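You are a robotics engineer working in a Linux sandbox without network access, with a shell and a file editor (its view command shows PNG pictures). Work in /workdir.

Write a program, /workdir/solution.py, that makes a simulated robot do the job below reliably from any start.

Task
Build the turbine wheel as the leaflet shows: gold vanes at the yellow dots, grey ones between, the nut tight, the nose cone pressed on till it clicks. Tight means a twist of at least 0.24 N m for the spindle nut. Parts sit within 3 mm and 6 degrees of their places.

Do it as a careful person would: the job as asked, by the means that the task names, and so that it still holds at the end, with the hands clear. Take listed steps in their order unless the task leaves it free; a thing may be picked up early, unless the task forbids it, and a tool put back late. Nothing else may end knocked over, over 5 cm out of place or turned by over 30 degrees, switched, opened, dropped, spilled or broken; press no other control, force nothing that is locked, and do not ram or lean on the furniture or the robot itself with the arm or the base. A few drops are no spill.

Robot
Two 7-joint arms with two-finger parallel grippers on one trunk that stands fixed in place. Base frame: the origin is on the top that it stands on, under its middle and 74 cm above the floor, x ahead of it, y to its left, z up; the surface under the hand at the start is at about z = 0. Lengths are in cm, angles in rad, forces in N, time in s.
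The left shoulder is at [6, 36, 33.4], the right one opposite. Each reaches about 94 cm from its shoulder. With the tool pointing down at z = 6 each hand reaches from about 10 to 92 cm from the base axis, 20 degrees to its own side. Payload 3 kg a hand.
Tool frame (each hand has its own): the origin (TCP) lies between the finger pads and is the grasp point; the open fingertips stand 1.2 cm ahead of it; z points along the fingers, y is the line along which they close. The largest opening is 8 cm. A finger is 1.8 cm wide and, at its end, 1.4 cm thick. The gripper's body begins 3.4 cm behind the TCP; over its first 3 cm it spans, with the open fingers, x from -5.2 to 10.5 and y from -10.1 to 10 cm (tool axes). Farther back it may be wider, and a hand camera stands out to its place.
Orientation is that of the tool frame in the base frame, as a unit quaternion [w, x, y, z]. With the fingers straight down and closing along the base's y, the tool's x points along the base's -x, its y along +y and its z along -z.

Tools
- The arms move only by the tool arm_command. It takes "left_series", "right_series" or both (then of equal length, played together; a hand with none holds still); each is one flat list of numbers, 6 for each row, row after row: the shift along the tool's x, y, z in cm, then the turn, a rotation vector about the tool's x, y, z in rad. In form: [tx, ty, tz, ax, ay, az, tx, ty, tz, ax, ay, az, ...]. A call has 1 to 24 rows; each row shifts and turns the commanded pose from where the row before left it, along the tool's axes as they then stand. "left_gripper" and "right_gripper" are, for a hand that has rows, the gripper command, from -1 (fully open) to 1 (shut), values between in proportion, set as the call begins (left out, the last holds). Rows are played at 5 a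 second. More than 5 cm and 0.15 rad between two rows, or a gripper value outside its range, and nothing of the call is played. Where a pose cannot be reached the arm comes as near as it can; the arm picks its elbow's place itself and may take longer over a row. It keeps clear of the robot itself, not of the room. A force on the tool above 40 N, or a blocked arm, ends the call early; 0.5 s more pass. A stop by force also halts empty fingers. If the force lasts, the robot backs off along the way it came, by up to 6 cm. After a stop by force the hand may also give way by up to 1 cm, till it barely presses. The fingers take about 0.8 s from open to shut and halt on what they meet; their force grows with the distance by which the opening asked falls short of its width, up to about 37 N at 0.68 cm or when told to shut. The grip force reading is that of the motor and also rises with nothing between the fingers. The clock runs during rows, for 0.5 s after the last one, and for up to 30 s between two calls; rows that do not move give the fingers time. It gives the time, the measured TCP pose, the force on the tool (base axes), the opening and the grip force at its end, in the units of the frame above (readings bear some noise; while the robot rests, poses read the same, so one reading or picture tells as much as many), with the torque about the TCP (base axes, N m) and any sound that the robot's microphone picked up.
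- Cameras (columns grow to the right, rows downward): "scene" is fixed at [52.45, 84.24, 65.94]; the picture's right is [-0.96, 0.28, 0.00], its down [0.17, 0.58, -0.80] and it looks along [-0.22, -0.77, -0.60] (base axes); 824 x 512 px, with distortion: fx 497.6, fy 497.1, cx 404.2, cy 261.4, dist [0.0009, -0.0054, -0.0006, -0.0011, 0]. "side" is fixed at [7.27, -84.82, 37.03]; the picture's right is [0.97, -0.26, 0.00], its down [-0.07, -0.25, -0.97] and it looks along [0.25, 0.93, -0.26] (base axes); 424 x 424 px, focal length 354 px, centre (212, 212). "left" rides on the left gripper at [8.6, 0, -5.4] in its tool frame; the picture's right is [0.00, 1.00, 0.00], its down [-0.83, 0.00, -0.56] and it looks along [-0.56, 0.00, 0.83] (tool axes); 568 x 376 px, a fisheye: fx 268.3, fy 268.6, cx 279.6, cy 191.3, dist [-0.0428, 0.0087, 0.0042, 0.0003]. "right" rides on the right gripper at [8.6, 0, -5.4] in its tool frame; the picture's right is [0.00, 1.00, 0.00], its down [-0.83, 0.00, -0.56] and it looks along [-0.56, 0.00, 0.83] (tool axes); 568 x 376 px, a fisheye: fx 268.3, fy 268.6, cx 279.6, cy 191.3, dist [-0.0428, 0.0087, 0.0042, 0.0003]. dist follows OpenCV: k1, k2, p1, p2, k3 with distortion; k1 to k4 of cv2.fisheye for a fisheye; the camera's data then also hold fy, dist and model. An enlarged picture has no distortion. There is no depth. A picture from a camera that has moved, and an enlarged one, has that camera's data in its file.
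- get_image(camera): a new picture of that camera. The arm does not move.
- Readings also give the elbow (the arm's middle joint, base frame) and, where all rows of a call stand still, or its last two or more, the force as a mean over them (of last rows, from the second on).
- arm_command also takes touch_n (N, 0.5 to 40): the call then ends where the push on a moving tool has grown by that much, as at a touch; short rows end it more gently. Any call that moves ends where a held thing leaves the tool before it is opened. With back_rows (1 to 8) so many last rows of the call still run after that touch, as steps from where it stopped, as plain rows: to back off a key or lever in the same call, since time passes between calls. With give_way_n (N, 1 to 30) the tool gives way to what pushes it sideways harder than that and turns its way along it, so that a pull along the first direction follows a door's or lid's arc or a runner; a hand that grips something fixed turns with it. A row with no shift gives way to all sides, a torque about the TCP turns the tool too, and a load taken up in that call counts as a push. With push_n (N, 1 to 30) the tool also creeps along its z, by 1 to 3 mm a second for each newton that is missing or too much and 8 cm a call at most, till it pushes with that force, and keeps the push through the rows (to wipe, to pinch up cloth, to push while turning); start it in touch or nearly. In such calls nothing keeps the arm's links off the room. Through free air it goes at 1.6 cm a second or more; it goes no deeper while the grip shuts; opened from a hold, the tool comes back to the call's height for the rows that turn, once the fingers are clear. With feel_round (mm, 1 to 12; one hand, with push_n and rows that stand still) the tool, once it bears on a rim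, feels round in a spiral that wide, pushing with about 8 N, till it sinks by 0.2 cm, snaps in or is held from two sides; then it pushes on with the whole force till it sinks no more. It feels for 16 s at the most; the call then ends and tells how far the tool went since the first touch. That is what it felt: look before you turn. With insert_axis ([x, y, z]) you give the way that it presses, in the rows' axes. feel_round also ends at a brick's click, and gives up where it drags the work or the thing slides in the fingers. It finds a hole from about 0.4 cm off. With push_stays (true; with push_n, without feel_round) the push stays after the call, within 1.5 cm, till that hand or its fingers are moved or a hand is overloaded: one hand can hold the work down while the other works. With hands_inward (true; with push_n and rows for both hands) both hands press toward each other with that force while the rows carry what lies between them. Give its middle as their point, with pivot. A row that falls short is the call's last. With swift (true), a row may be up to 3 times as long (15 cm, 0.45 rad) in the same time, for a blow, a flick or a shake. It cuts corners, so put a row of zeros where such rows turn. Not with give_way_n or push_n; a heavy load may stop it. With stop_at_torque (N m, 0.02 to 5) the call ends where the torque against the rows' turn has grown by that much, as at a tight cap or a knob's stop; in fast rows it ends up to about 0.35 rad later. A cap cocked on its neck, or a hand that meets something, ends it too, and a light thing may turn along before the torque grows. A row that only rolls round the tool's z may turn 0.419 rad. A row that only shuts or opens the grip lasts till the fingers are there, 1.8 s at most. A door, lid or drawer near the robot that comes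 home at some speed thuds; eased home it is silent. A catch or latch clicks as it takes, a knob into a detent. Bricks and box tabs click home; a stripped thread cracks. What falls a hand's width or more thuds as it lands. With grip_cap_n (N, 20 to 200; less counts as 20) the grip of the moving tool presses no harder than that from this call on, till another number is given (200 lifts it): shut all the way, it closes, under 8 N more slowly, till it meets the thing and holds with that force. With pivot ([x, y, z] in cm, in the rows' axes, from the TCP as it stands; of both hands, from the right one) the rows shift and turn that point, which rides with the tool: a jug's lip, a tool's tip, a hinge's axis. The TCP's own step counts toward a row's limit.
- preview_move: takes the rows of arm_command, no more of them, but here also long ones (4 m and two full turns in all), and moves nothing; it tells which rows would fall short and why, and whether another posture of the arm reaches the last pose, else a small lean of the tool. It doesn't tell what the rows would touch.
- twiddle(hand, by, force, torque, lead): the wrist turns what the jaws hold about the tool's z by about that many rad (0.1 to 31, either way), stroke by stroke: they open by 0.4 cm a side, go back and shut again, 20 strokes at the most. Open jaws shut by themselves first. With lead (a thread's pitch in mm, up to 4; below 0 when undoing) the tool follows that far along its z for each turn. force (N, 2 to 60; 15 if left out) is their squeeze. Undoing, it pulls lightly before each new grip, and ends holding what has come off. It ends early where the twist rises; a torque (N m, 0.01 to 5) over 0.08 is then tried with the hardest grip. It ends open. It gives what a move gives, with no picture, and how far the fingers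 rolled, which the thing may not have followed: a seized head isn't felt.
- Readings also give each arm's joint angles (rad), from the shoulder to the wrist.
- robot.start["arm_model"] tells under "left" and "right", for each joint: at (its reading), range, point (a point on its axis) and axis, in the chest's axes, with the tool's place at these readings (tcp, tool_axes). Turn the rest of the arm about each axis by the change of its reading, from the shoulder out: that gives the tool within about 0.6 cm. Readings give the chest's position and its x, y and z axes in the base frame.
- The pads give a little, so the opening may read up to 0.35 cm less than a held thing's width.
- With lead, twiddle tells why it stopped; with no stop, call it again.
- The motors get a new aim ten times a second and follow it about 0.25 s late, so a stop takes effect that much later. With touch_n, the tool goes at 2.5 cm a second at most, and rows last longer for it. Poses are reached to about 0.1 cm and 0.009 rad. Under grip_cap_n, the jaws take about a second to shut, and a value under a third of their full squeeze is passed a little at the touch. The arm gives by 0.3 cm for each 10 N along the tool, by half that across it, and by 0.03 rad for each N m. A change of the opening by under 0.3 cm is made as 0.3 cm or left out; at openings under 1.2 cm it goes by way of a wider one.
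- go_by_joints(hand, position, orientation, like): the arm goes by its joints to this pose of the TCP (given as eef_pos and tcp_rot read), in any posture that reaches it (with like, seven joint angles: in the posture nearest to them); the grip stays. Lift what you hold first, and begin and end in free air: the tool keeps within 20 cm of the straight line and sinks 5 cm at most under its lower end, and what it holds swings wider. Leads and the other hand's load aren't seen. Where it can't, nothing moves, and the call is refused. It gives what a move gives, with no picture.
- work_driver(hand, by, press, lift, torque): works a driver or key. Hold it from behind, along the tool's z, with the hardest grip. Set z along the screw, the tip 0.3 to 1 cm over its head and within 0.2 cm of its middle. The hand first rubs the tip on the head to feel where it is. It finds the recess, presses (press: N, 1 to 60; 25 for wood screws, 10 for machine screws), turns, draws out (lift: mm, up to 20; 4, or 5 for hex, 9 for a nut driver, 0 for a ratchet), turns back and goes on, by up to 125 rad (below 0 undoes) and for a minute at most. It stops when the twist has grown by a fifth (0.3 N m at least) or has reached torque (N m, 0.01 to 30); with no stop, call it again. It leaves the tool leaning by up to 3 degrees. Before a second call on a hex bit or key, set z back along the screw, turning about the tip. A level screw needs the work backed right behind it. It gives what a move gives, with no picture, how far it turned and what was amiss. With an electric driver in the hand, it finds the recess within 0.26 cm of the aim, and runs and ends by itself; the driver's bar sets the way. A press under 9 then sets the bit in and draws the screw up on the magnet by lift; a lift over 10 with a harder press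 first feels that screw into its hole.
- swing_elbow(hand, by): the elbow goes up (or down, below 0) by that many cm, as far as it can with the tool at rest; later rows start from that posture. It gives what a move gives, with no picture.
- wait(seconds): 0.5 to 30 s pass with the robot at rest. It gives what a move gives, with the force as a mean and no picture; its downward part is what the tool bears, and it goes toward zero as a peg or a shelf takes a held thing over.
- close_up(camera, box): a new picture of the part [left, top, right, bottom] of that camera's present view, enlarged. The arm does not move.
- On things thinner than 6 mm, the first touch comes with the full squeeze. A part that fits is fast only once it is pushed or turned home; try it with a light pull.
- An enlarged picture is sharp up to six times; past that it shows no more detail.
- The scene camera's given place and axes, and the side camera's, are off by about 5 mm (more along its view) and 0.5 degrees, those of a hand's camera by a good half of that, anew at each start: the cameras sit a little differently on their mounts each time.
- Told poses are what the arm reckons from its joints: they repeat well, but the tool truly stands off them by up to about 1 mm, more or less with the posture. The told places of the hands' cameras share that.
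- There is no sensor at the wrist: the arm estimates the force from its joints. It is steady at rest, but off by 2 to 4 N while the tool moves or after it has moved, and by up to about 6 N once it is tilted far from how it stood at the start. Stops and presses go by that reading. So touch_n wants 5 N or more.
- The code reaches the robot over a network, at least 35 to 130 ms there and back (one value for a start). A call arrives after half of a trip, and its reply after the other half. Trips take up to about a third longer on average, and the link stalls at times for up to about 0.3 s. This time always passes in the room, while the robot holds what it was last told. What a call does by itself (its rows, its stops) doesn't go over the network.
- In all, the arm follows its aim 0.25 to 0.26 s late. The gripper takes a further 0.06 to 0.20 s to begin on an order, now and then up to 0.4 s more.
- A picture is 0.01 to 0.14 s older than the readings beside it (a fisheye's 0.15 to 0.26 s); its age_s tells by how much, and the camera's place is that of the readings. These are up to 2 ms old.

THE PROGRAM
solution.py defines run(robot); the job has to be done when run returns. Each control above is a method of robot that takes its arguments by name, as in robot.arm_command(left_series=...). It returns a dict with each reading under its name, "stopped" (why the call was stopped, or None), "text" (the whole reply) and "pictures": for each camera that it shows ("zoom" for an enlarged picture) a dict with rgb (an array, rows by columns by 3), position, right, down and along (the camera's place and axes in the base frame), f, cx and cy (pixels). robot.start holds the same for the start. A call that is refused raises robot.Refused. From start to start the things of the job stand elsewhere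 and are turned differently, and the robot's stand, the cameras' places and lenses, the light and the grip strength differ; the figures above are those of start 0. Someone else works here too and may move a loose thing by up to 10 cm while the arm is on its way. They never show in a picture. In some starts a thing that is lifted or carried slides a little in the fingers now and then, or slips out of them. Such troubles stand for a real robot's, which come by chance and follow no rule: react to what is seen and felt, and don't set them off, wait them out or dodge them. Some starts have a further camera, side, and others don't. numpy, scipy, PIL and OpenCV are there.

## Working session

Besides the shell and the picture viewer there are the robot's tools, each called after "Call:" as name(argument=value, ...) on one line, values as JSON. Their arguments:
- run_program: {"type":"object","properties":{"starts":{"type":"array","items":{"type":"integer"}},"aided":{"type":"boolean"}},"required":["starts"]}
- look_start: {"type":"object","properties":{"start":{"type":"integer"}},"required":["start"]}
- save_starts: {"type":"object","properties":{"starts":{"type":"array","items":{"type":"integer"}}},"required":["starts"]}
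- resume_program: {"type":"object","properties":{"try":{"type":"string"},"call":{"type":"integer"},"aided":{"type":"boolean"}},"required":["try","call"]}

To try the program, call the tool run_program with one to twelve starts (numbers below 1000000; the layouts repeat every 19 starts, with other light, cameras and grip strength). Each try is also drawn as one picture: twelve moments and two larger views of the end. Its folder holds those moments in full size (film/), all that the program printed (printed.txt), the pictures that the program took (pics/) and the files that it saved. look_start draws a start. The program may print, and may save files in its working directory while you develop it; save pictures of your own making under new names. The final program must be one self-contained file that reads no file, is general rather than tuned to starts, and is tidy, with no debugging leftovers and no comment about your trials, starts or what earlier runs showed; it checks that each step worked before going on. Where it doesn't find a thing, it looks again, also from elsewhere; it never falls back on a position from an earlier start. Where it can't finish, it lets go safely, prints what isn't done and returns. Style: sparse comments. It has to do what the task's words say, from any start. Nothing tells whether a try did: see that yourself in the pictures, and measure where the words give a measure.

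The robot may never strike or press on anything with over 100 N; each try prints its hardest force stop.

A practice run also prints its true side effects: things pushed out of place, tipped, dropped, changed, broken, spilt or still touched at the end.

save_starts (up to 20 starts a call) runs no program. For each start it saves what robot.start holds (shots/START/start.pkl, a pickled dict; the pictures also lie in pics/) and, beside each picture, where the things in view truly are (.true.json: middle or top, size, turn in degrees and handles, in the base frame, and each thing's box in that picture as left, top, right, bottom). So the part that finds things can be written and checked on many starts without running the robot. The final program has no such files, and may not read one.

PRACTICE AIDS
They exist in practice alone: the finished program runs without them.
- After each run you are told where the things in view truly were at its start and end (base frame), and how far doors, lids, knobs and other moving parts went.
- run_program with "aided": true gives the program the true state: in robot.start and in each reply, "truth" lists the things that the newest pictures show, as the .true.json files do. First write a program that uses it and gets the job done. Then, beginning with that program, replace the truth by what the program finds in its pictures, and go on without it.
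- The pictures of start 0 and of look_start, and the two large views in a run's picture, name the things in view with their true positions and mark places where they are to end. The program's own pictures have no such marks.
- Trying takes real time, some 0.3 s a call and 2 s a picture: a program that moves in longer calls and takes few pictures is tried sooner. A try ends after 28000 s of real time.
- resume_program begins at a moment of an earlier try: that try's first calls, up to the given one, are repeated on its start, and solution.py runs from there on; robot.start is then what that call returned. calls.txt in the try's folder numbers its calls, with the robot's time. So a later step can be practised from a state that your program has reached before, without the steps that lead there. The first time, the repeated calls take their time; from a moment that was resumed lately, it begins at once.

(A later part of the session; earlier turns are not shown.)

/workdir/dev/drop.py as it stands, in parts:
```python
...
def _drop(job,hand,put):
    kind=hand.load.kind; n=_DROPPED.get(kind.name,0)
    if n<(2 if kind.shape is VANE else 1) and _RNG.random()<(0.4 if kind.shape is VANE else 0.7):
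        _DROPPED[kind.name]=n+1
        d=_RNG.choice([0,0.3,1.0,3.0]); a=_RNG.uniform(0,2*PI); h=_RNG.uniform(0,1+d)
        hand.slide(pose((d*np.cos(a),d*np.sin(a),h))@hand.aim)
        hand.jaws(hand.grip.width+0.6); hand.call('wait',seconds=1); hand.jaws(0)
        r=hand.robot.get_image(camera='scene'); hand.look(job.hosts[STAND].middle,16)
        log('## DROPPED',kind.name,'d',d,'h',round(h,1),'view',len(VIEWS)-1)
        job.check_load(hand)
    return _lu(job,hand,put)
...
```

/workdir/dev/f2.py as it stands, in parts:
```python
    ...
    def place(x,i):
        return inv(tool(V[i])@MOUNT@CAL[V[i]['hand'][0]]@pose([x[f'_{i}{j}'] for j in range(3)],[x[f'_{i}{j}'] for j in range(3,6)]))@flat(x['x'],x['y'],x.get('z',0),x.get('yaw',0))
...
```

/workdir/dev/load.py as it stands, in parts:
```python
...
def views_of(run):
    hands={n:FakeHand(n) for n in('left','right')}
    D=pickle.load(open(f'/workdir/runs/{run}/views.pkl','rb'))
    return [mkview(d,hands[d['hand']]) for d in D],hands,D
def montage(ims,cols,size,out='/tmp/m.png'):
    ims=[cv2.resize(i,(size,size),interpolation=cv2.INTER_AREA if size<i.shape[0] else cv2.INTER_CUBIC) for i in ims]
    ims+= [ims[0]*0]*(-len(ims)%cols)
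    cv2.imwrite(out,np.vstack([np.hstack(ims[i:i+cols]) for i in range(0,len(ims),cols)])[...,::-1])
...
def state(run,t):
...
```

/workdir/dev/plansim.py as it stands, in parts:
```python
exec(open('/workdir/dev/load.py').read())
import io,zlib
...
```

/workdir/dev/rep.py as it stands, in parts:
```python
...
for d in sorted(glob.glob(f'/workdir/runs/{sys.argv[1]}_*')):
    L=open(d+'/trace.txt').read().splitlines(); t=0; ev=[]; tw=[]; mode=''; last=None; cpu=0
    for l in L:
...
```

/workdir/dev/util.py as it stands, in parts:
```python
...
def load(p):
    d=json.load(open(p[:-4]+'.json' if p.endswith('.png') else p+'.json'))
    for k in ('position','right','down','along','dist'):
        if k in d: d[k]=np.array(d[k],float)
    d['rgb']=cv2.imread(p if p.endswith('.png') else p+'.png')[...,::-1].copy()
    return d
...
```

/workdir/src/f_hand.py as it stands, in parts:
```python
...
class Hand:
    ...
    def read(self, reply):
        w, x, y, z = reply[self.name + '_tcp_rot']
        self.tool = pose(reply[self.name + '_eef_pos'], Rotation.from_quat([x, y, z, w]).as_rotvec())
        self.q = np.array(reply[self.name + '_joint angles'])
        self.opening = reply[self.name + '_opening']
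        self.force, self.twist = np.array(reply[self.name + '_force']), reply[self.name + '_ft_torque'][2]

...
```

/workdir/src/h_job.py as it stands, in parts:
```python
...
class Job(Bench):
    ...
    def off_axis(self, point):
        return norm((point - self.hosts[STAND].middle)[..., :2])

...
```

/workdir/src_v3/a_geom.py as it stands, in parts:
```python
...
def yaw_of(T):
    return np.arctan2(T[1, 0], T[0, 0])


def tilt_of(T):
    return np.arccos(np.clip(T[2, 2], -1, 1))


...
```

Call:
run_program(starts=[25,35,36,37,38,28])

```text
start 25: the program ran to its end; ended at 1501 s after 925 calls; force stops 0; side effects: none; picture: runs/037_start25/film.png
truly, at the start (base frame, cm): brass sleeve middle [23.8, 32.8, 0.8], turned 42.0 degrees; turbine disc middle [54.4, 37.5, 2.1], turned -133.0 degrees; gold turbine vane middle [20.8, 13.2, 1.1], turned 65.0 degrees; grey turbine vane middle [26.1, 9.3, 1.1], turned 93.0 degrees; gold turbine vane middle [31.7, 19.3, 1.1], turned 119.0 degrees; grey turbine vane middle [34.0, 10.7, 1.1], turned 94.0 degrees; gold turbine vane middle [36.7, 27.2, 1.1], turned 76.0 degrees; grey turbine vane middle [13.7, 19.6, 1.1], turned 111.0 degrees; gold turbine vane middle [19.6, -12.4, 1.1], turned -65.0 degrees; grey turbine vane middle [26.4, -8.7, 1.1], turned -65.0 degrees; gold turbine vane middle [35.2, -14.0, 1.1], turned 41.0 degrees; grey turbine vane middle [44.3, -13.8, 1.1], turned -71.0 degrees; gold turbine vane middle [21.3, -23.7, 1.1], turned 28.0 degrees; grey turbine vane middle [31.6, -22.4, 1.1], turned -55.0 degrees; cover plate middle [55.0, -29.3, 1.0], turned -150.0 degrees; thick washer middle [21.1, -34.5, 0.5], turned 47.0 degrees
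truly, at the end (base frame, cm): brass sleeve middle [37.5, 0.0, 4.8], turned -14.0 degrees; turbine disc middle [37.5, 0.0, 7.6], turned -91.0 degrees; gold turbine vane middle [37.4, -6.9, 6.9], turned -91.0 degrees; grey turbine vane middle [34.2, 6.0, 6.9], turned 119.0 degrees; gold turbine vane middle [31.5, -3.3, 6.9], turned -151.0 degrees; grey turbine vane middle [30.7, 0.1, 6.9], turned 179.0 degrees; gold turbine vane middle [31.7, 3.5, 6.9], turned 149.0 degrees; grey turbine vane middle [34.0, -5.9, 6.9], turned -121.0 degrees; gold turbine vane middle [43.4, -3.6, 6.9], turned -31.0 degrees; grey turbine vane middle [44.3, -0.2, 6.9], turned -1.0 degrees; gold turbine vane middle [43.5, 3.3, 6.9], turned 29.0 degrees; grey turbine vane middle [41.1, 5.8, 6.9], turned 59.0 degrees; gold turbine vane middle [37.7, 6.8, 6.9], turned 89.0 degrees; grey turbine vane middle [40.8, -6.0, 6.9], turned -61.0 degrees; cover plate middle [37.6, 0.0, 9.0], turned -122.0 degrees; thick washer middle [37.5, 0.0, 10.4], turned 17.0 degrees
Trying again: the sleeve slipped out of the fingers.
Trying again: the disc was missed by the fingers.
Trying again: the disc slipped out of the fingers.
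Trying again: the gold vane slipped out of the fingers.
Trying again: the gold vane is not in its seat.
Trying again: the gold vane slipped out of the fingers.
Trying again: the gold vane is not in its seat.
Trying again: the gold vane needs another grip.
Trying again: the grey vane slipped out of the fingers.
Trying again: the grey vane is not in its seat.
The turbine wheel is built.

start 35: the program ran to its end; ended at 1565 s after 874 calls; force stops 0; side effects: none; picture: runs/037_start35/film.png
truly, at the start (base frame, cm): brass sleeve middle [7.4, 14.4, 0.8], turned -102.0 degrees; turbine disc middle [49.1, -6.9, 2.1], turned -12.0 degrees; gold turbine vane middle [26.3, 3.9, 1.1], turned 105.0 degrees; grey turbine vane middle [31.7, 2.4, 1.1], turned 92.0 degrees; gold turbine vane middle [42.8, 20.2, 1.1], turned 66.0 degrees; grey turbine vane middle [38.0, 1.8, 1.1], turned -42.0 degrees; gold turbine vane middle [48.9, 7.0, 1.1], turned 84.0 degrees; grey turbine vane middle [13.3, 5.4, 1.1], turned 117.0 degrees; gold turbine vane middle [44.2, -26.8, 1.1], turned -174.0 degrees; grey turbine vane middle [24.2, -24.4, 1.1], turned -59.0 degrees; gold turbine vane middle [50.2, -20.3, 1.1], turned -82.0 degrees; grey turbine vane middle [31.0, -35.9, 1.1], turned -95.0 degrees; gold turbine vane middle [21.2, -33.8, 1.1], turned -108.0 degrees; grey turbine vane middle [33.0, -26.1, 1.1], turned -110.0 degrees; cover plate middle [20.1, -8.4, 1.0], turned 19.0 degrees; thick washer middle [47.2, -37.6, 0.5], turned -134.0 degrees
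truly, at the end (base frame, cm): brass sleeve middle [37.5, -10.0, 4.8], turned 169.0 degrees; turbine disc middle [21.3, -34.2, 3.5], turned -15.0 degrees; gold turbine vane middle [26.3, 3.9, 1.1], turned 105.0 degrees; grey turbine vane middle [31.7, 2.4, 1.1], turned 92.0 degrees; gold turbine vane middle [42.8, 20.2, 1.1], turned 66.0 degrees; grey turbine vane middle [60.1, 17.9, 1.1], turned 30.0 degrees; gold turbine vane middle [48.9, 7.0, 1.1], turned 84.0 degrees; grey turbine vane middle [13.3, 5.4, 1.1], turned 117.0 degrees; gold turbine vane middle [32.0, 13.9, 1.1], turned -119.0 degrees; grey turbine vane middle [20.1, -26.6, 1.1], turned -134.0 degrees; gold turbine vane middle [40.0, 34.0, 1.1], turned -90.0 degrees; grey turbine vane middle [31.0, -35.9, 1.1], turned -95.0 degrees; gold turbine vane middle [16.0, -38.4, 1.1], turned -113.0 degrees; grey turbine vane middle [34.6, -31.8, 1.1], turned -179.0 degrees; cover plate middle [20.1, -8.4, 1.0], turned 19.0 degrees; thick washer middle [47.2, -37.6, 0.5], turned -134.0 degrees
Trying again: the disc slipped out of the fingers.
Trying again: the disc is not in its seat.
Trying again: the disc is out of reach.
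Trying again: the disc is out of reach.
Trying again: a disc is nowhere to be seen.
Trying again: the disc is out of reach.
Trying again: a disc is nowhere to be seen.
Trying again: a disc is nowhere to be seen.
Trying again: a disc is nowhere to be seen.
Trying again: a disc is nowhere to be seen.
Trying again: the disc is out of reach.
Trying again: a disc is nowhere to be seen.
Trying again: the disc is out of reach.
Trying again: the disc is out of reach.
Trying again: a disc is nowhere to be seen.
Trying again: the disc is out of reach.
Not finished: the disc is out of reach. Not done: disc, gold vane, grey vane, cover plate, washer, nut, nose cone

start 36: the program ran to its end; ended at 929 s after 616 calls; force stops 0; side effects: none; picture: runs/037_start36/film.png
truly, at the start (base frame, cm): brass sleeve middle [11.1, 24.4, 0.8], turned 64.0 degrees; turbine disc middle [48.5, 22.9, 2.1], turned 65.0 degrees; gold turbine vane middle [23.7, 11.2, 1.1], turned 148.0 degrees; grey turbine vane middle [32.3, 16.0, 1.1], turned 83.0 degrees; gold turbine vane middle [31.4, 25.2, 1.1], turned -172.0 degrees; grey turbine vane middle [44.1, 10.2, 1.1], turned 116.0 degrees; gold turbine vane middle [37.4, 25.5, 1.1], turned 88.0 degrees; grey turbine vane middle [18.4, 24.2, 1.1], turned 95.0 degrees; gold turbine vane middle [20.3, -13.8, 1.1], turned -95.0 degrees; grey turbine vane middle [28.5, -7.6, 1.1], turned -52.0 degrees; gold turbine vane middle [33.7, -16.7, 1.1], turned -55.0 degrees; grey turbine vane middle [30.3, -25.8, 1.1], turned -62.0 degrees; gold turbine vane middle [16.0, -23.7, 1.1], turned -125.0 degrees; grey turbine vane middle [39.5, -28.0, 1.1], turned -116.0 degrees; cover plate middle [48.8, -11.0, 1.0], turned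 -22.0 degrees; thick washer middle [12.4, -15.2, 0.5], turned 51.0 degrees
truly, at the end (base frame, cm): brass sleeve middle [37.5, 0.0, 4.8], turned 66.0 degrees; turbine disc middle [37.5, 0.0, 7.7], turned 30.0 degrees; gold turbine vane middle [43.4, -3.4, 6.9], turned -30.0 degrees; grey turbine vane middle [41.4, 9.0, 1.2], turned -140.0 degrees; gold turbine vane middle [31.5, 3.4, 6.9], turned 150.0 degrees; grey turbine vane middle [44.3, 0.0, 6.8], turned 0.0 degrees; gold turbine vane middle [43.4, 3.4, 6.8], turned 30.0 degrees; grey turbine vane middle [30.6, 0.0, 6.9], turned -180.0 degrees; gold turbine vane middle [31.5, -3.4, 6.8], turned -150.0 degrees; grey turbine vane middle [43.2, 5.7, 1.7], turned -136.0 degrees; gold turbine vane middle [37.5, -6.8, 6.9], turned -90.0 degrees; grey turbine vane middle [40.9, 6.0, 6.9], turned 60.0 degrees; gold turbine vane middle [37.5, 6.9, 6.9], turned 90.0 degrees; grey turbine vane middle [40.9, -6.0, 6.9], turned -60.0 degrees; cover plate middle [48.8, -11.0, 1.0], turned -22.0 degrees; thick washer middle [12.4, -15.2, 0.5], turned 51.0 degrees
Trying again: the sleeve is out of reach.
Trying again: the gold vane slipped out of the fingers.
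Trying again: the gold vane is not in its seat.
Trying again: the grey vane slipped out of the fingers.
Trying again: the grey vane is not in its seat.
Trying again: the grey vane slipped out of the fingers.
Trying again: the grey vane is not in its seat.
Trying again: the grey vane is out of reach.
Trying again: the grey vane is out of reach.
Trying again: the grey vane is out of reach.
Trying again: the grey vane is out of reach.
Trying again: the grey vane is out of reach.
Trying again: the grey vane is out of reach.
Trying again: the grey vane is out of reach.
Trying again: the grey vane is out of reach.
Trying again: the grey vane is out of reach.
Trying again: the grey vane is out of reach.
Trying again: the grey vane is out of reach.
Trying again: the grey vane is out of reach.
Not finished: the grey vane is out of reach. Not done: grey vane, cover plate, washer, nut, nose cone

start 37: the program ran to its end; ended at 2432 s after 1326 calls; force stops 0; side effects: none; picture: runs/037_start37/film.png
truly, at the start (base frame, cm): brass sleeve middle [16.8, 7.2, 0.8], turned 163.0 degrees; turbine disc middle [53.2, 30.2, 2.1], turned 32.0 degrees; gold turbine vane middle [26.8, 6.6, 1.1], turned 54.0 degrees; grey turbine vane middle [31.0, 14.7, 1.1], turned -51.0 degrees; gold turbine vane middle [18.3, 21.1, 1.1], turned 75.0 degrees; grey turbine vane middle [45.2, 8.7, 1.1], turned 97.0 degrees; gold turbine vane middle [49.1, 16.1, 1.1], turned 67.0 degrees; grey turbine vane middle [38.0, 15.8, 1.1], turned 68.0 degrees; gold turbine vane middle [25.8, -6.8, 1.1], turned -79.0 degrees; grey turbine vane middle [29.3, -14.6, 1.1], turned -93.0 degrees; gold turbine vane middle [49.3, -7.9, 1.1], turned -107.0 degrees; grey turbine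 vane middle [17.6, -22.1, 1.1], turned -109.0 degrees; gold turbine vane middle [31.6, -22.2, 1.1], turned -67.0 degrees; grey turbine vane middle [45.3, -16.2, 1.1], turned -105.0 degrees; cover plate middle [57.1, -30.9, 1.0], turned 12.0 degrees; thick washer middle [26.3, -37.6, 0.5], turned 22.0 degrees
truly, at the end (base frame, cm): brass sleeve middle [37.5, 0.0, 4.8], turned 139.0 degrees; turbine disc middle [37.5, 0.0, 7.7], turned 31.0 degrees; gold turbine vane middle [31.6, -3.5, 6.8], turned -149.0 degrees; grey turbine vane middle [31.0, 14.7, 1.1], turned -51.0 degrees; gold turbine vane middle [37.6, -6.8, 6.9], turned -89.0 degrees; grey turbine vane middle [43.8, 46.0, 1.1], turned 90.0 degrees; gold turbine vane middle [44.4, 1.1, 1.7], turned -124.0 degrees; grey turbine vane middle [38.0, 15.8, 1.1], turned 68.0 degrees; gold turbine vane middle [37.4, 6.9, 6.9], turned 91.0 degrees; grey turbine vane middle [29.3, -14.6, 1.1], turned -93.0 degrees; gold turbine vane middle [43.4, 3.5, 6.9], turned 30.0 degrees; grey turbine vane middle [17.6, -22.1, 1.1], turned -109.0 degrees; gold turbine vane middle [43.5, -3.4, 6.9], turned -30.0 degrees; grey turbine vane middle [45.3, -16.2, 1.1], turned -105.0 degrees; cover plate middle [57.1, -30.9, 1.0], turned 12.0 degrees; thick washer middle [26.3, -37.6, 0.5], turned 22.0 degrees
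Trying again: the grey vane needs another grip.
Trying again: the sleeve slipped out of the fingers.
Trying again: the sleeve is not in its seat.
Trying again: the gold vane slipped out of the fingers.
Trying again: the gold vane is not in its seat.
Trying again: the gold vane is out of reach.
Trying again: a gold vane is nowhere to be seen.
Trying again: a gold vane is nowhere to be seen.
Trying again: a gold vane is nowhere to be seen.
Trying again: a gold vane is nowhere to be seen.
Trying again: a gold vane is nowhere to be seen.
Trying again: a gold vane is nowhere to be seen.
Trying again: a gold vane is nowhere to be seen.
Trying again: a gold vane is nowhere to be seen.
Trying again: a gold vane is nowhere to be seen.
Trying again: a gold vane is nowhere to be seen.
Trying again: a gold vane is nowhere to be seen.
Trying again: a gold vane is nowhere to be seen.
Trying again: a gold vane is nowhere to be seen.
Not finished: a gold vane is nowhere to be seen. Not done: gold vane, grey vane, cover plate, washer, nut, nose cone

start 38: the program ran to its end; ended at 2216 s after 1158 calls; force stops 0; side effects: none; picture: runs/037_start38/film.png
truly, at the start (base frame, cm): brass sleeve middle [45.7, 44.4, 0.8], turned -49.0 degrees; turbine disc middle [47.7, 18.6, 2.1], turned 90.0 degrees; gold turbine vane middle [23.7, 4.4, 1.1], turned 67.0 degrees; grey turbine vane middle [24.1, 18.2, 1.1], turned 117.0 degrees; gold turbine vane middle [30.2, 15.6, 1.1], turned 81.0 degrees; grey turbine vane middle [36.1, 14.3, 1.1], turned 101.0 degrees; gold turbine vane middle [35.0, 28.6, 1.1], turned 54.0 degrees; grey turbine vane middle [11.5, 15.5, 1.1], turned 126.0 degrees; gold turbine vane middle [18.1, -10.5, 1.1], turned -117.0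 degrees; grey turbine vane middle [25.9, -5.8, 1.1], turned -109.0 degrees; gold turbine vane middle [47.4, -5.1, 1.1], turned -127.0 degrees; grey turbine vane middle [33.4, -13.5, 1.1], turned -56.0 degrees; gold turbine vane middle [30.4, -24.6, 1.1], turned -128.0 degrees; grey turbine vane middle [37.2, -29.1, 1.1], turned -86.0 degrees; cover plate middle [47.4, -20.4, 1.0], turned -8.0 degrees; thick washer middle [13.0, -18.9, 0.5], turned -145.0 degrees
truly, at the end (base frame, cm): brass sleeve middle [37.5, 0.1, 4.8], turned -120.0 degrees; turbine disc middle [25.3, -19.6, 2.2], turned 7.0 degrees; gold turbine vane middle [48.0, -38.0, 1.1], turned 90.0 degrees; grey turbine vane middle [24.1, 18.2, 1.1], turned 117.0 degrees; gold turbine vane middle [30.2, 15.6, 1.1], turned 81.0 degrees; grey turbine vane middle [36.1, 14.3, 1.1], turned 101.0 degrees; gold turbine vane middle [35.0, 28.6, 1.1], turned 54.0 degrees; grey turbine vane middle [11.5, 15.5, 1.1], turned 126.0 degrees; gold turbine vane middle [18.1, -10.5, 1.1], turned -117.0 degrees; grey turbine vane middle [25.9, -5.8, 1.1], turned -109.0 degrees; gold turbine vane middle [43.9, 30.0, 1.1], turned -90.0 degrees; grey turbine vane middle [52.1, 34.0, 1.1], turned 0.0 degrees; gold turbine vane middle [27.1, -25.9, 1.1], turned -112.0 degrees; grey turbine vane middle [37.2, -29.1, 1.1], turned -86.0 degrees; cover plate middle [47.4, -20.4, 1.0], turned -8.0 degrees; thick washer middle [13.0, -18.9, 0.5], turned -145.0 degrees
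Trying again: the sleeve slipped out of the fingers.
Trying again: the disc slipped out of the fingers.
Trying again: the disc is not in its seat.
Trying again: a disc is nowhere to be seen.
Trying again: a disc is nowhere to be seen.
Trying again: a disc is nowhere to be seen.
Trying again: a disc is nowhere to be seen.
Trying again: a disc is nowhere to be seen.
Trying again: a disc is nowhere to be seen.
Trying again: a disc is nowhere to be seen.
Trying again: a disc is nowhere to be seen.
Trying again: a disc is nowhere to be seen.
Trying again: a disc is nowhere to be seen.
Trying again: a disc is nowhere to be seen.
Trying again: a disc is nowhere to be seen.
Trying again: a disc is nowhere to be seen.
Trying again: a disc is nowhere to be seen.
Not finished: a disc is nowhere to be seen. Not done: disc, gold vane, grey vane, cover plate, washer, nut, nose cone

start 28: the program ran to its end; ended at 2238 s after 1184 calls; force stops 0; side effects: none; picture: runs/037_start28/film.png
truly, at the start (base frame, cm): brass sleeve middle [45.3, 20.1, 0.8], turned -145.0 degrees; turbine disc middle [48.1, 3.7, 2.1], turned 169.0 degrees; gold turbine vane middle [27.0, -0.8, 1.1], turned 61.0 degrees; grey turbine vane middle [26.5, 9.6, 1.1], turned 103.0 degrees; gold turbine vane middle [20.2, 6.8, 1.1], turned 106.0 degrees; grey turbine vane middle [36.9, 11.1, 1.1], turned 98.0 degrees; gold turbine vane middle [35.9, 19.0, 1.1], turned 67.0 degrees; grey turbine vane middle [22.6, 17.1, 1.1], turned 89.0 degrees; gold turbine vane middle [29.9, -14.4, 1.1], turned -77.0 degrees; grey turbine vane middle [18.9, -17.5, 1.1], turned -109.0 degrees; gold turbine vane middle [35.6, -19.5, 1.1], turned -72.0 degrees; grey turbine vane middle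 [29.6, -28.4, 1.1], turned -95.0 degrees; gold turbine vane middle [31.9, -37.5, 1.1], turned -87.0 degrees; grey turbine vane middle [35.2, -29.6, 1.1], turned -60.0 degrees; cover plate middle [48.3, -21.3, 1.0], turned 148.0 degrees; thick washer middle [19.6, -44.6, 0.5], turned 152.0 degrees
truly, at the end (base frame, cm): brass sleeve middle [37.5, -5.0, 4.8], turned 176.0 degrees; turbine disc middle [35.8, 21.2, 2.1], turned -110.0 degrees; gold turbine vane middle [43.9, 42.1, 1.1], turned 120.0 degrees; grey turbine vane middle [26.5, 9.6, 1.1], turned 103.0 degrees; gold turbine vane middle [20.2, 6.8, 1.1], turned 106.0 degrees; grey turbine vane middle [40.1, 5.3, 1.1], turned 103.0 degrees; gold turbine vane middle [36.6, 28.9, 1.1], turned -12.0 degrees; grey turbine vane middle [22.6, 17.1, 1.1], turned 89.0 degrees; gold turbine vane middle [52.0, 30.1, 1.1], turned 180.0 degrees; grey turbine vane middle [18.9, -17.5, 1.1], turned -109.0 degrees; gold turbine vane middle [35.6, -19.5, 1.1], turned -72.0 degrees; grey turbine vane middle [29.6, -28.4, 1.1], turned -95.0 degrees; gold turbine vane middle [31.9, -37.5, 1.1], turned -87.0 degrees; grey turbine vane middle [35.2, -29.6, 1.1], turned -60.0 degrees; cover plate middle [48.3, -21.3, 1.0], turned 148.0 degrees; thick washer middle [19.6, -44.6, 0.5], turned 152.0 degrees
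Trying again: the sleeve slipped out of the fingers.
Trying again: the sleeve is not in its seat.
Trying again: the disc slipped out of the fingers.
Trying again: the disc is not in its seat.
Trying again: a disc is nowhere to be seen.
Trying again: a disc is nowhere to be seen.
Trying again: a disc is nowhere to be seen.
Trying again: a disc is nowhere to be seen.
Trying again: a disc is nowhere to be seen.
Trying again: a disc is nowhere to be seen.
Trying again: a disc is nowhere to be seen.
Trying again: a disc is nowhere to be seen.
Trying again: a disc is nowhere to be seen.
Trying again: a disc is nowhere to be seen.
Trying again: a disc is nowhere to be seen.
Trying again: a disc is nowhere to be seen.
Trying again: a disc is nowhere to be seen.
Trying again: a disc is nowhere to be seen.
Not finished: a disc is nowhere to be seen. Not done: disc, gold vane, grey vane, cover plate, washer, nut, nose cone
```

```bash
cd /workdir; grep -h "## DROPPED" runs/037_*/trace.txt -H | cut -c10-; cat > /tmp/a.py <<'E'
exec(open('/workdir/dev/load.py').read())
ims=[]
for d in sorted(glob.glob('/workdir/runs/037_*')):
    D=pickle.load(open(d+'/views.pkl','rb')); L=open(d+'/trace.txt').read().splitlines()
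    for j,l in enumerate(L):
        if '## DROPPED' in l:
            i=int(l.split()[-1]); im=np.ascontiguousarray(cv2.imdecode(D[i+1]['jpg'],1)); im=cv2.resize(im,(400,400),interpolation=cv2.INTER_AREA)
            cv2.putText(im,d[-2:]+' '+l[11:28],(5,25),0,0.7,(255,255,0),2); ims.append(im)
montage(ims,6,270)
E
python3 /tmp/a.py; python3 dev/rep.py 037 | grep -A22 start25 | head -1;  python3 dev/rep.py 037 | grep snap; grep twiddle runs/037_start25/trace.txt | cut -c1-200
```

```text
start25/trace.txt:## DROPPED sleeve d 0.0 h 0.4 view 25
start25/trace.txt:## DROPPED disc d 0.3 h 0.8 view 31
start25/trace.txt:## DROPPED gold vane d 3.0 h 0.2 view 41
start25/trace.txt:## DROPPED gold vane d 0.3 h 0.5 view 47
start25/trace.txt:## DROPPED grey vane d 0.3 h 0.0 view 91
start28/trace.txt:## DROPPED sleeve d 3.0 h 1.8 view 17
start28/trace.txt:## DROPPED disc d 1.0 h 1.8 view 26
start35/trace.txt:## DROPPED disc d 3.0 h 2.2 view 24
start36/trace.txt:## DROPPED gold vane d 0.0 h 0.0 view 36
start36/trace.txt:## DROPPED grey vane d 3.0 h 0.2 view 57
start36/trace.txt:## DROPPED grey vane d 1.0 h 0.6 view 63
start37/trace.txt:## DROPPED sleeve d 1.0 h 1.6 view 21
start37/trace.txt:## DROPPED gold vane d 3.0 h 2.3 view 33
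start38/trace.txt:## DROPPED sleeve d 0.3 h 0.7 view 20
start38/trace.txt:## DROPPED disc d 3.0 h 3.1 view 24
037_start25 t=1501 cpu=110 shifts=10 refused=3 twists [0.12, 0.23, 0.24, 0.02]
     1491:press_cone HEARD snap F[-2.6  2.7 19.4]
  t=1323 l twiddle {'by': 31, 'force': 15, 'torque': 0.27999999999999997, 'lead': 1.75} -> [37.44  0.07 12.8 ] F[1.2 1.3 0. ] M0.09 o=5.47 g=0.1  
  t=1384 l twiddle {'by': 31, 'force': 15, 'torque': 0.27999999999999997, 'lead': 1.75} -> [37.48  0.03 12.54] F[ 0.6  0.  -0.4] M-0.03 o=5.45 g=0.0  
  t=1420 l twiddle {'by': 31, 'force': 40, 'torque': 0.27999999999999997, 'lead': 1.75} -> [37.48  0.   12.49] F[-0.1 -0.2  0.9] M-0.06 o=5.45 g=0.0 STOP the twist at the wrist rose to the torque aske
```

View /tmp/m.png

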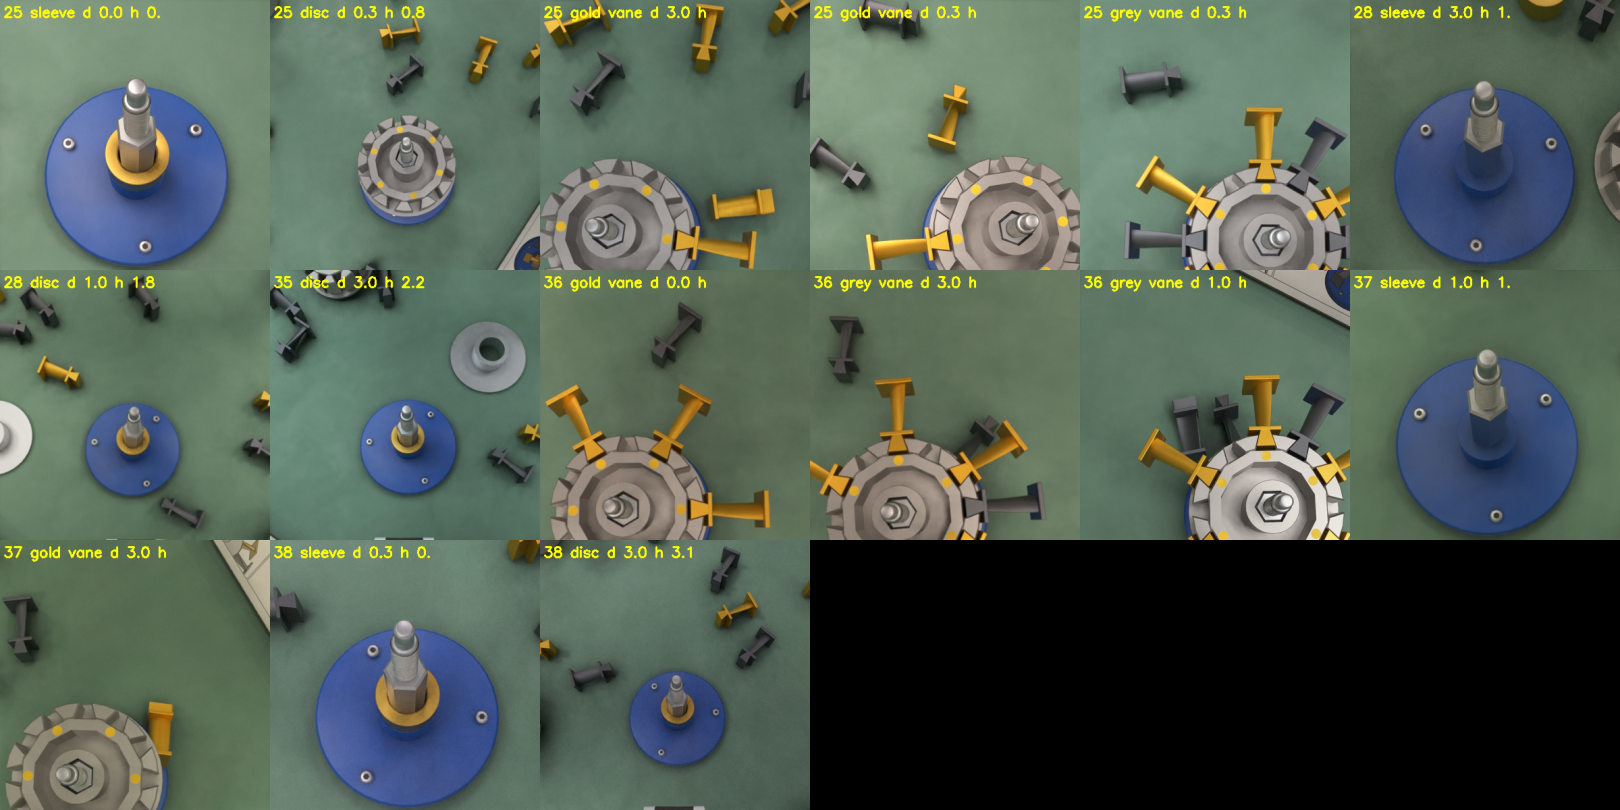

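```bash
cd /workdir; cat > /tmp/a.py <<'E'
exec(open('/workdir/dev/load.py').read())
for run,t in(('037_start36',900),('037_start37',560)):
    S=sorted(pickle.load(open(f'/workdir/runs/{run}/states.pkl','rb')))
    job=state(run,t)
    for th in job.room.loose:
        if job.off_axis(th.middle)<16: print(run,th.kind.name,th.middle,'r',job.off_axis(th.middle),'tilt',tilt_of(th.place),'yaw',np.degrees(yaw_of(th.place)),th.place[2,:3])
    print(job.taken and [(k.name,s) for k,s in job.taken])
E
python3 /tmp/a.py; grep -n "DROPPED gold" -A400 runs/037_start37/trace.txt | grep "SETBACK\|detect\|DROPPED" | cut -c1-250 | head -12
```

```text
037_start36 cover plate [ 48.84  -11.201   0.95 ] r 15.900534830738676 tilt 0.00024622989347995814 yaw -1.3843661851833764 [ 0. -0.  1.]
037_start36 grey vane [41.482  8.863  1.208] r 9.75389384235717 tilt 1.5705644212907177 yaw -140.0526248958417 [0.043 0.999 0.   ]
[('gold vane', 2), ('gold vane', 5), ('grey vane', 1), ('grey vane', 4), ('sleeve', 0), ('gold vane', 1), ('grey vane', 3), ('gold vane', 4), ('gold vane', 0), ('disc', 0), ('gold vane', 3), ('grey vane', 5)]
037_start37 grey vane [37.934 15.722  1.084] r 15.74971676755788 tilt 3.837518003887858e-05 yaw 67.3135586899105 [-0. -0.  1.]
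037_start37 sleeve [44.991  1.657  1.886] r 7.674444192111167 tilt 1.5702578926021336 yaw 147.05880884738482 [-1.     0.     0.001]
[('gold vane', 5), ('gold vane', 1), ('sleeve', 0), ('gold vane', 4), ('gold vane', 0), ('disc', 0), ('gold vane', 3)]
395:## DROPPED gold vane d 3.0 h 2.3 view 33
396-!! SETBACK the gold vane slipped out of the fingers
418-!! SETBACK the gold vane is not in its seat
423-   detect 36 [('grey vane', 31.0, 14.8), ('gold vane', 36.1, 26.0), ('grey vane', 45.2, -16.2), ('grey vane', 29.2, -14.6), ('gold vane', 52.0, -18.0), ('grey vane', 38.0, 15.7), ('gold vane', 44.6, 1.1, 'FALLEN'), ('gold vane', 31.4, -22.3)]
428-   detect 37 [('grey vane', 31.0, 14.8), ('grey vane', 45.2, -16.2), ('gold vane', 52.0, -18.0), ('grey vane', 29.2, -14.6), ('gold vane', 36.0, 26.1), ('grey vane', 38.0, 15.7), ('gold vane', 31.5, -22.2), ('gold vane', 44.6, 1.0, 'FALLEN')]
589-   detect 51 [('gold vane', 48.0, 26.0), ('nose cone', 36.1, 35.4), ('grey vane', 37.9, 15.7), ('grey vane', 43.8, 45.9), ('grey vane', 30.9, 14.7), ('gold vane', 44.6, 1.1, 'FALLEN')]
625-!! SETBACK the gold vane is out of reach
630-   detect 55 [('grey vane', 45.2, -16.2), ('grey vane', 31.0, 14.8), ('grey vane', 29.2, -14.5), ('grey vane', 37.9, 15.7), ('gold vane', 29.6, -4.2), ('gold vane', 36.4, -7.9), ('sleeve', 44.3, -4.8, 'FALLEN'), ('sleeve', 45.0, 1.7, 'FALLEN')]
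637-   detect 56 [('grey vane', 31.0, 14.8), ('grey vane', 45.2, -16.2), ('grey vane', 29.2, -14.5), ('grey vane', 37.9, 15.7), ('gold vane', 36.9, -7.8), ('gold vane', 29.8, -4.1), ('gold vane', 36.8, 8.0), ('sleeve', 44.7, -4.7, 'FALLEN'), ('sleeve
643-   detect 57 [('grey vane', 43.8, 45.9), ('nose cone', 36.1, 35.5), ('grey vane', 37.9, 15.8), ('grey vane', 31.1, 14.8)]
648-   detect 58 [('cover plate', 57.1, -30.9), ('grey vane', 29.3, -14.6), ('washer', 26.2, -37.6), ('grey vane', 45.3, -16.2), ('grey vane', 17.6, -22.1), ('nut', 32.6, -36.1)]
653-   detect 59 [('washer', 26.2, -37.6), ('nut', 32.6, -36.1), ('grey vane', 29.3, -14.6), ('grey vane', 17.4, -22.1)]
```

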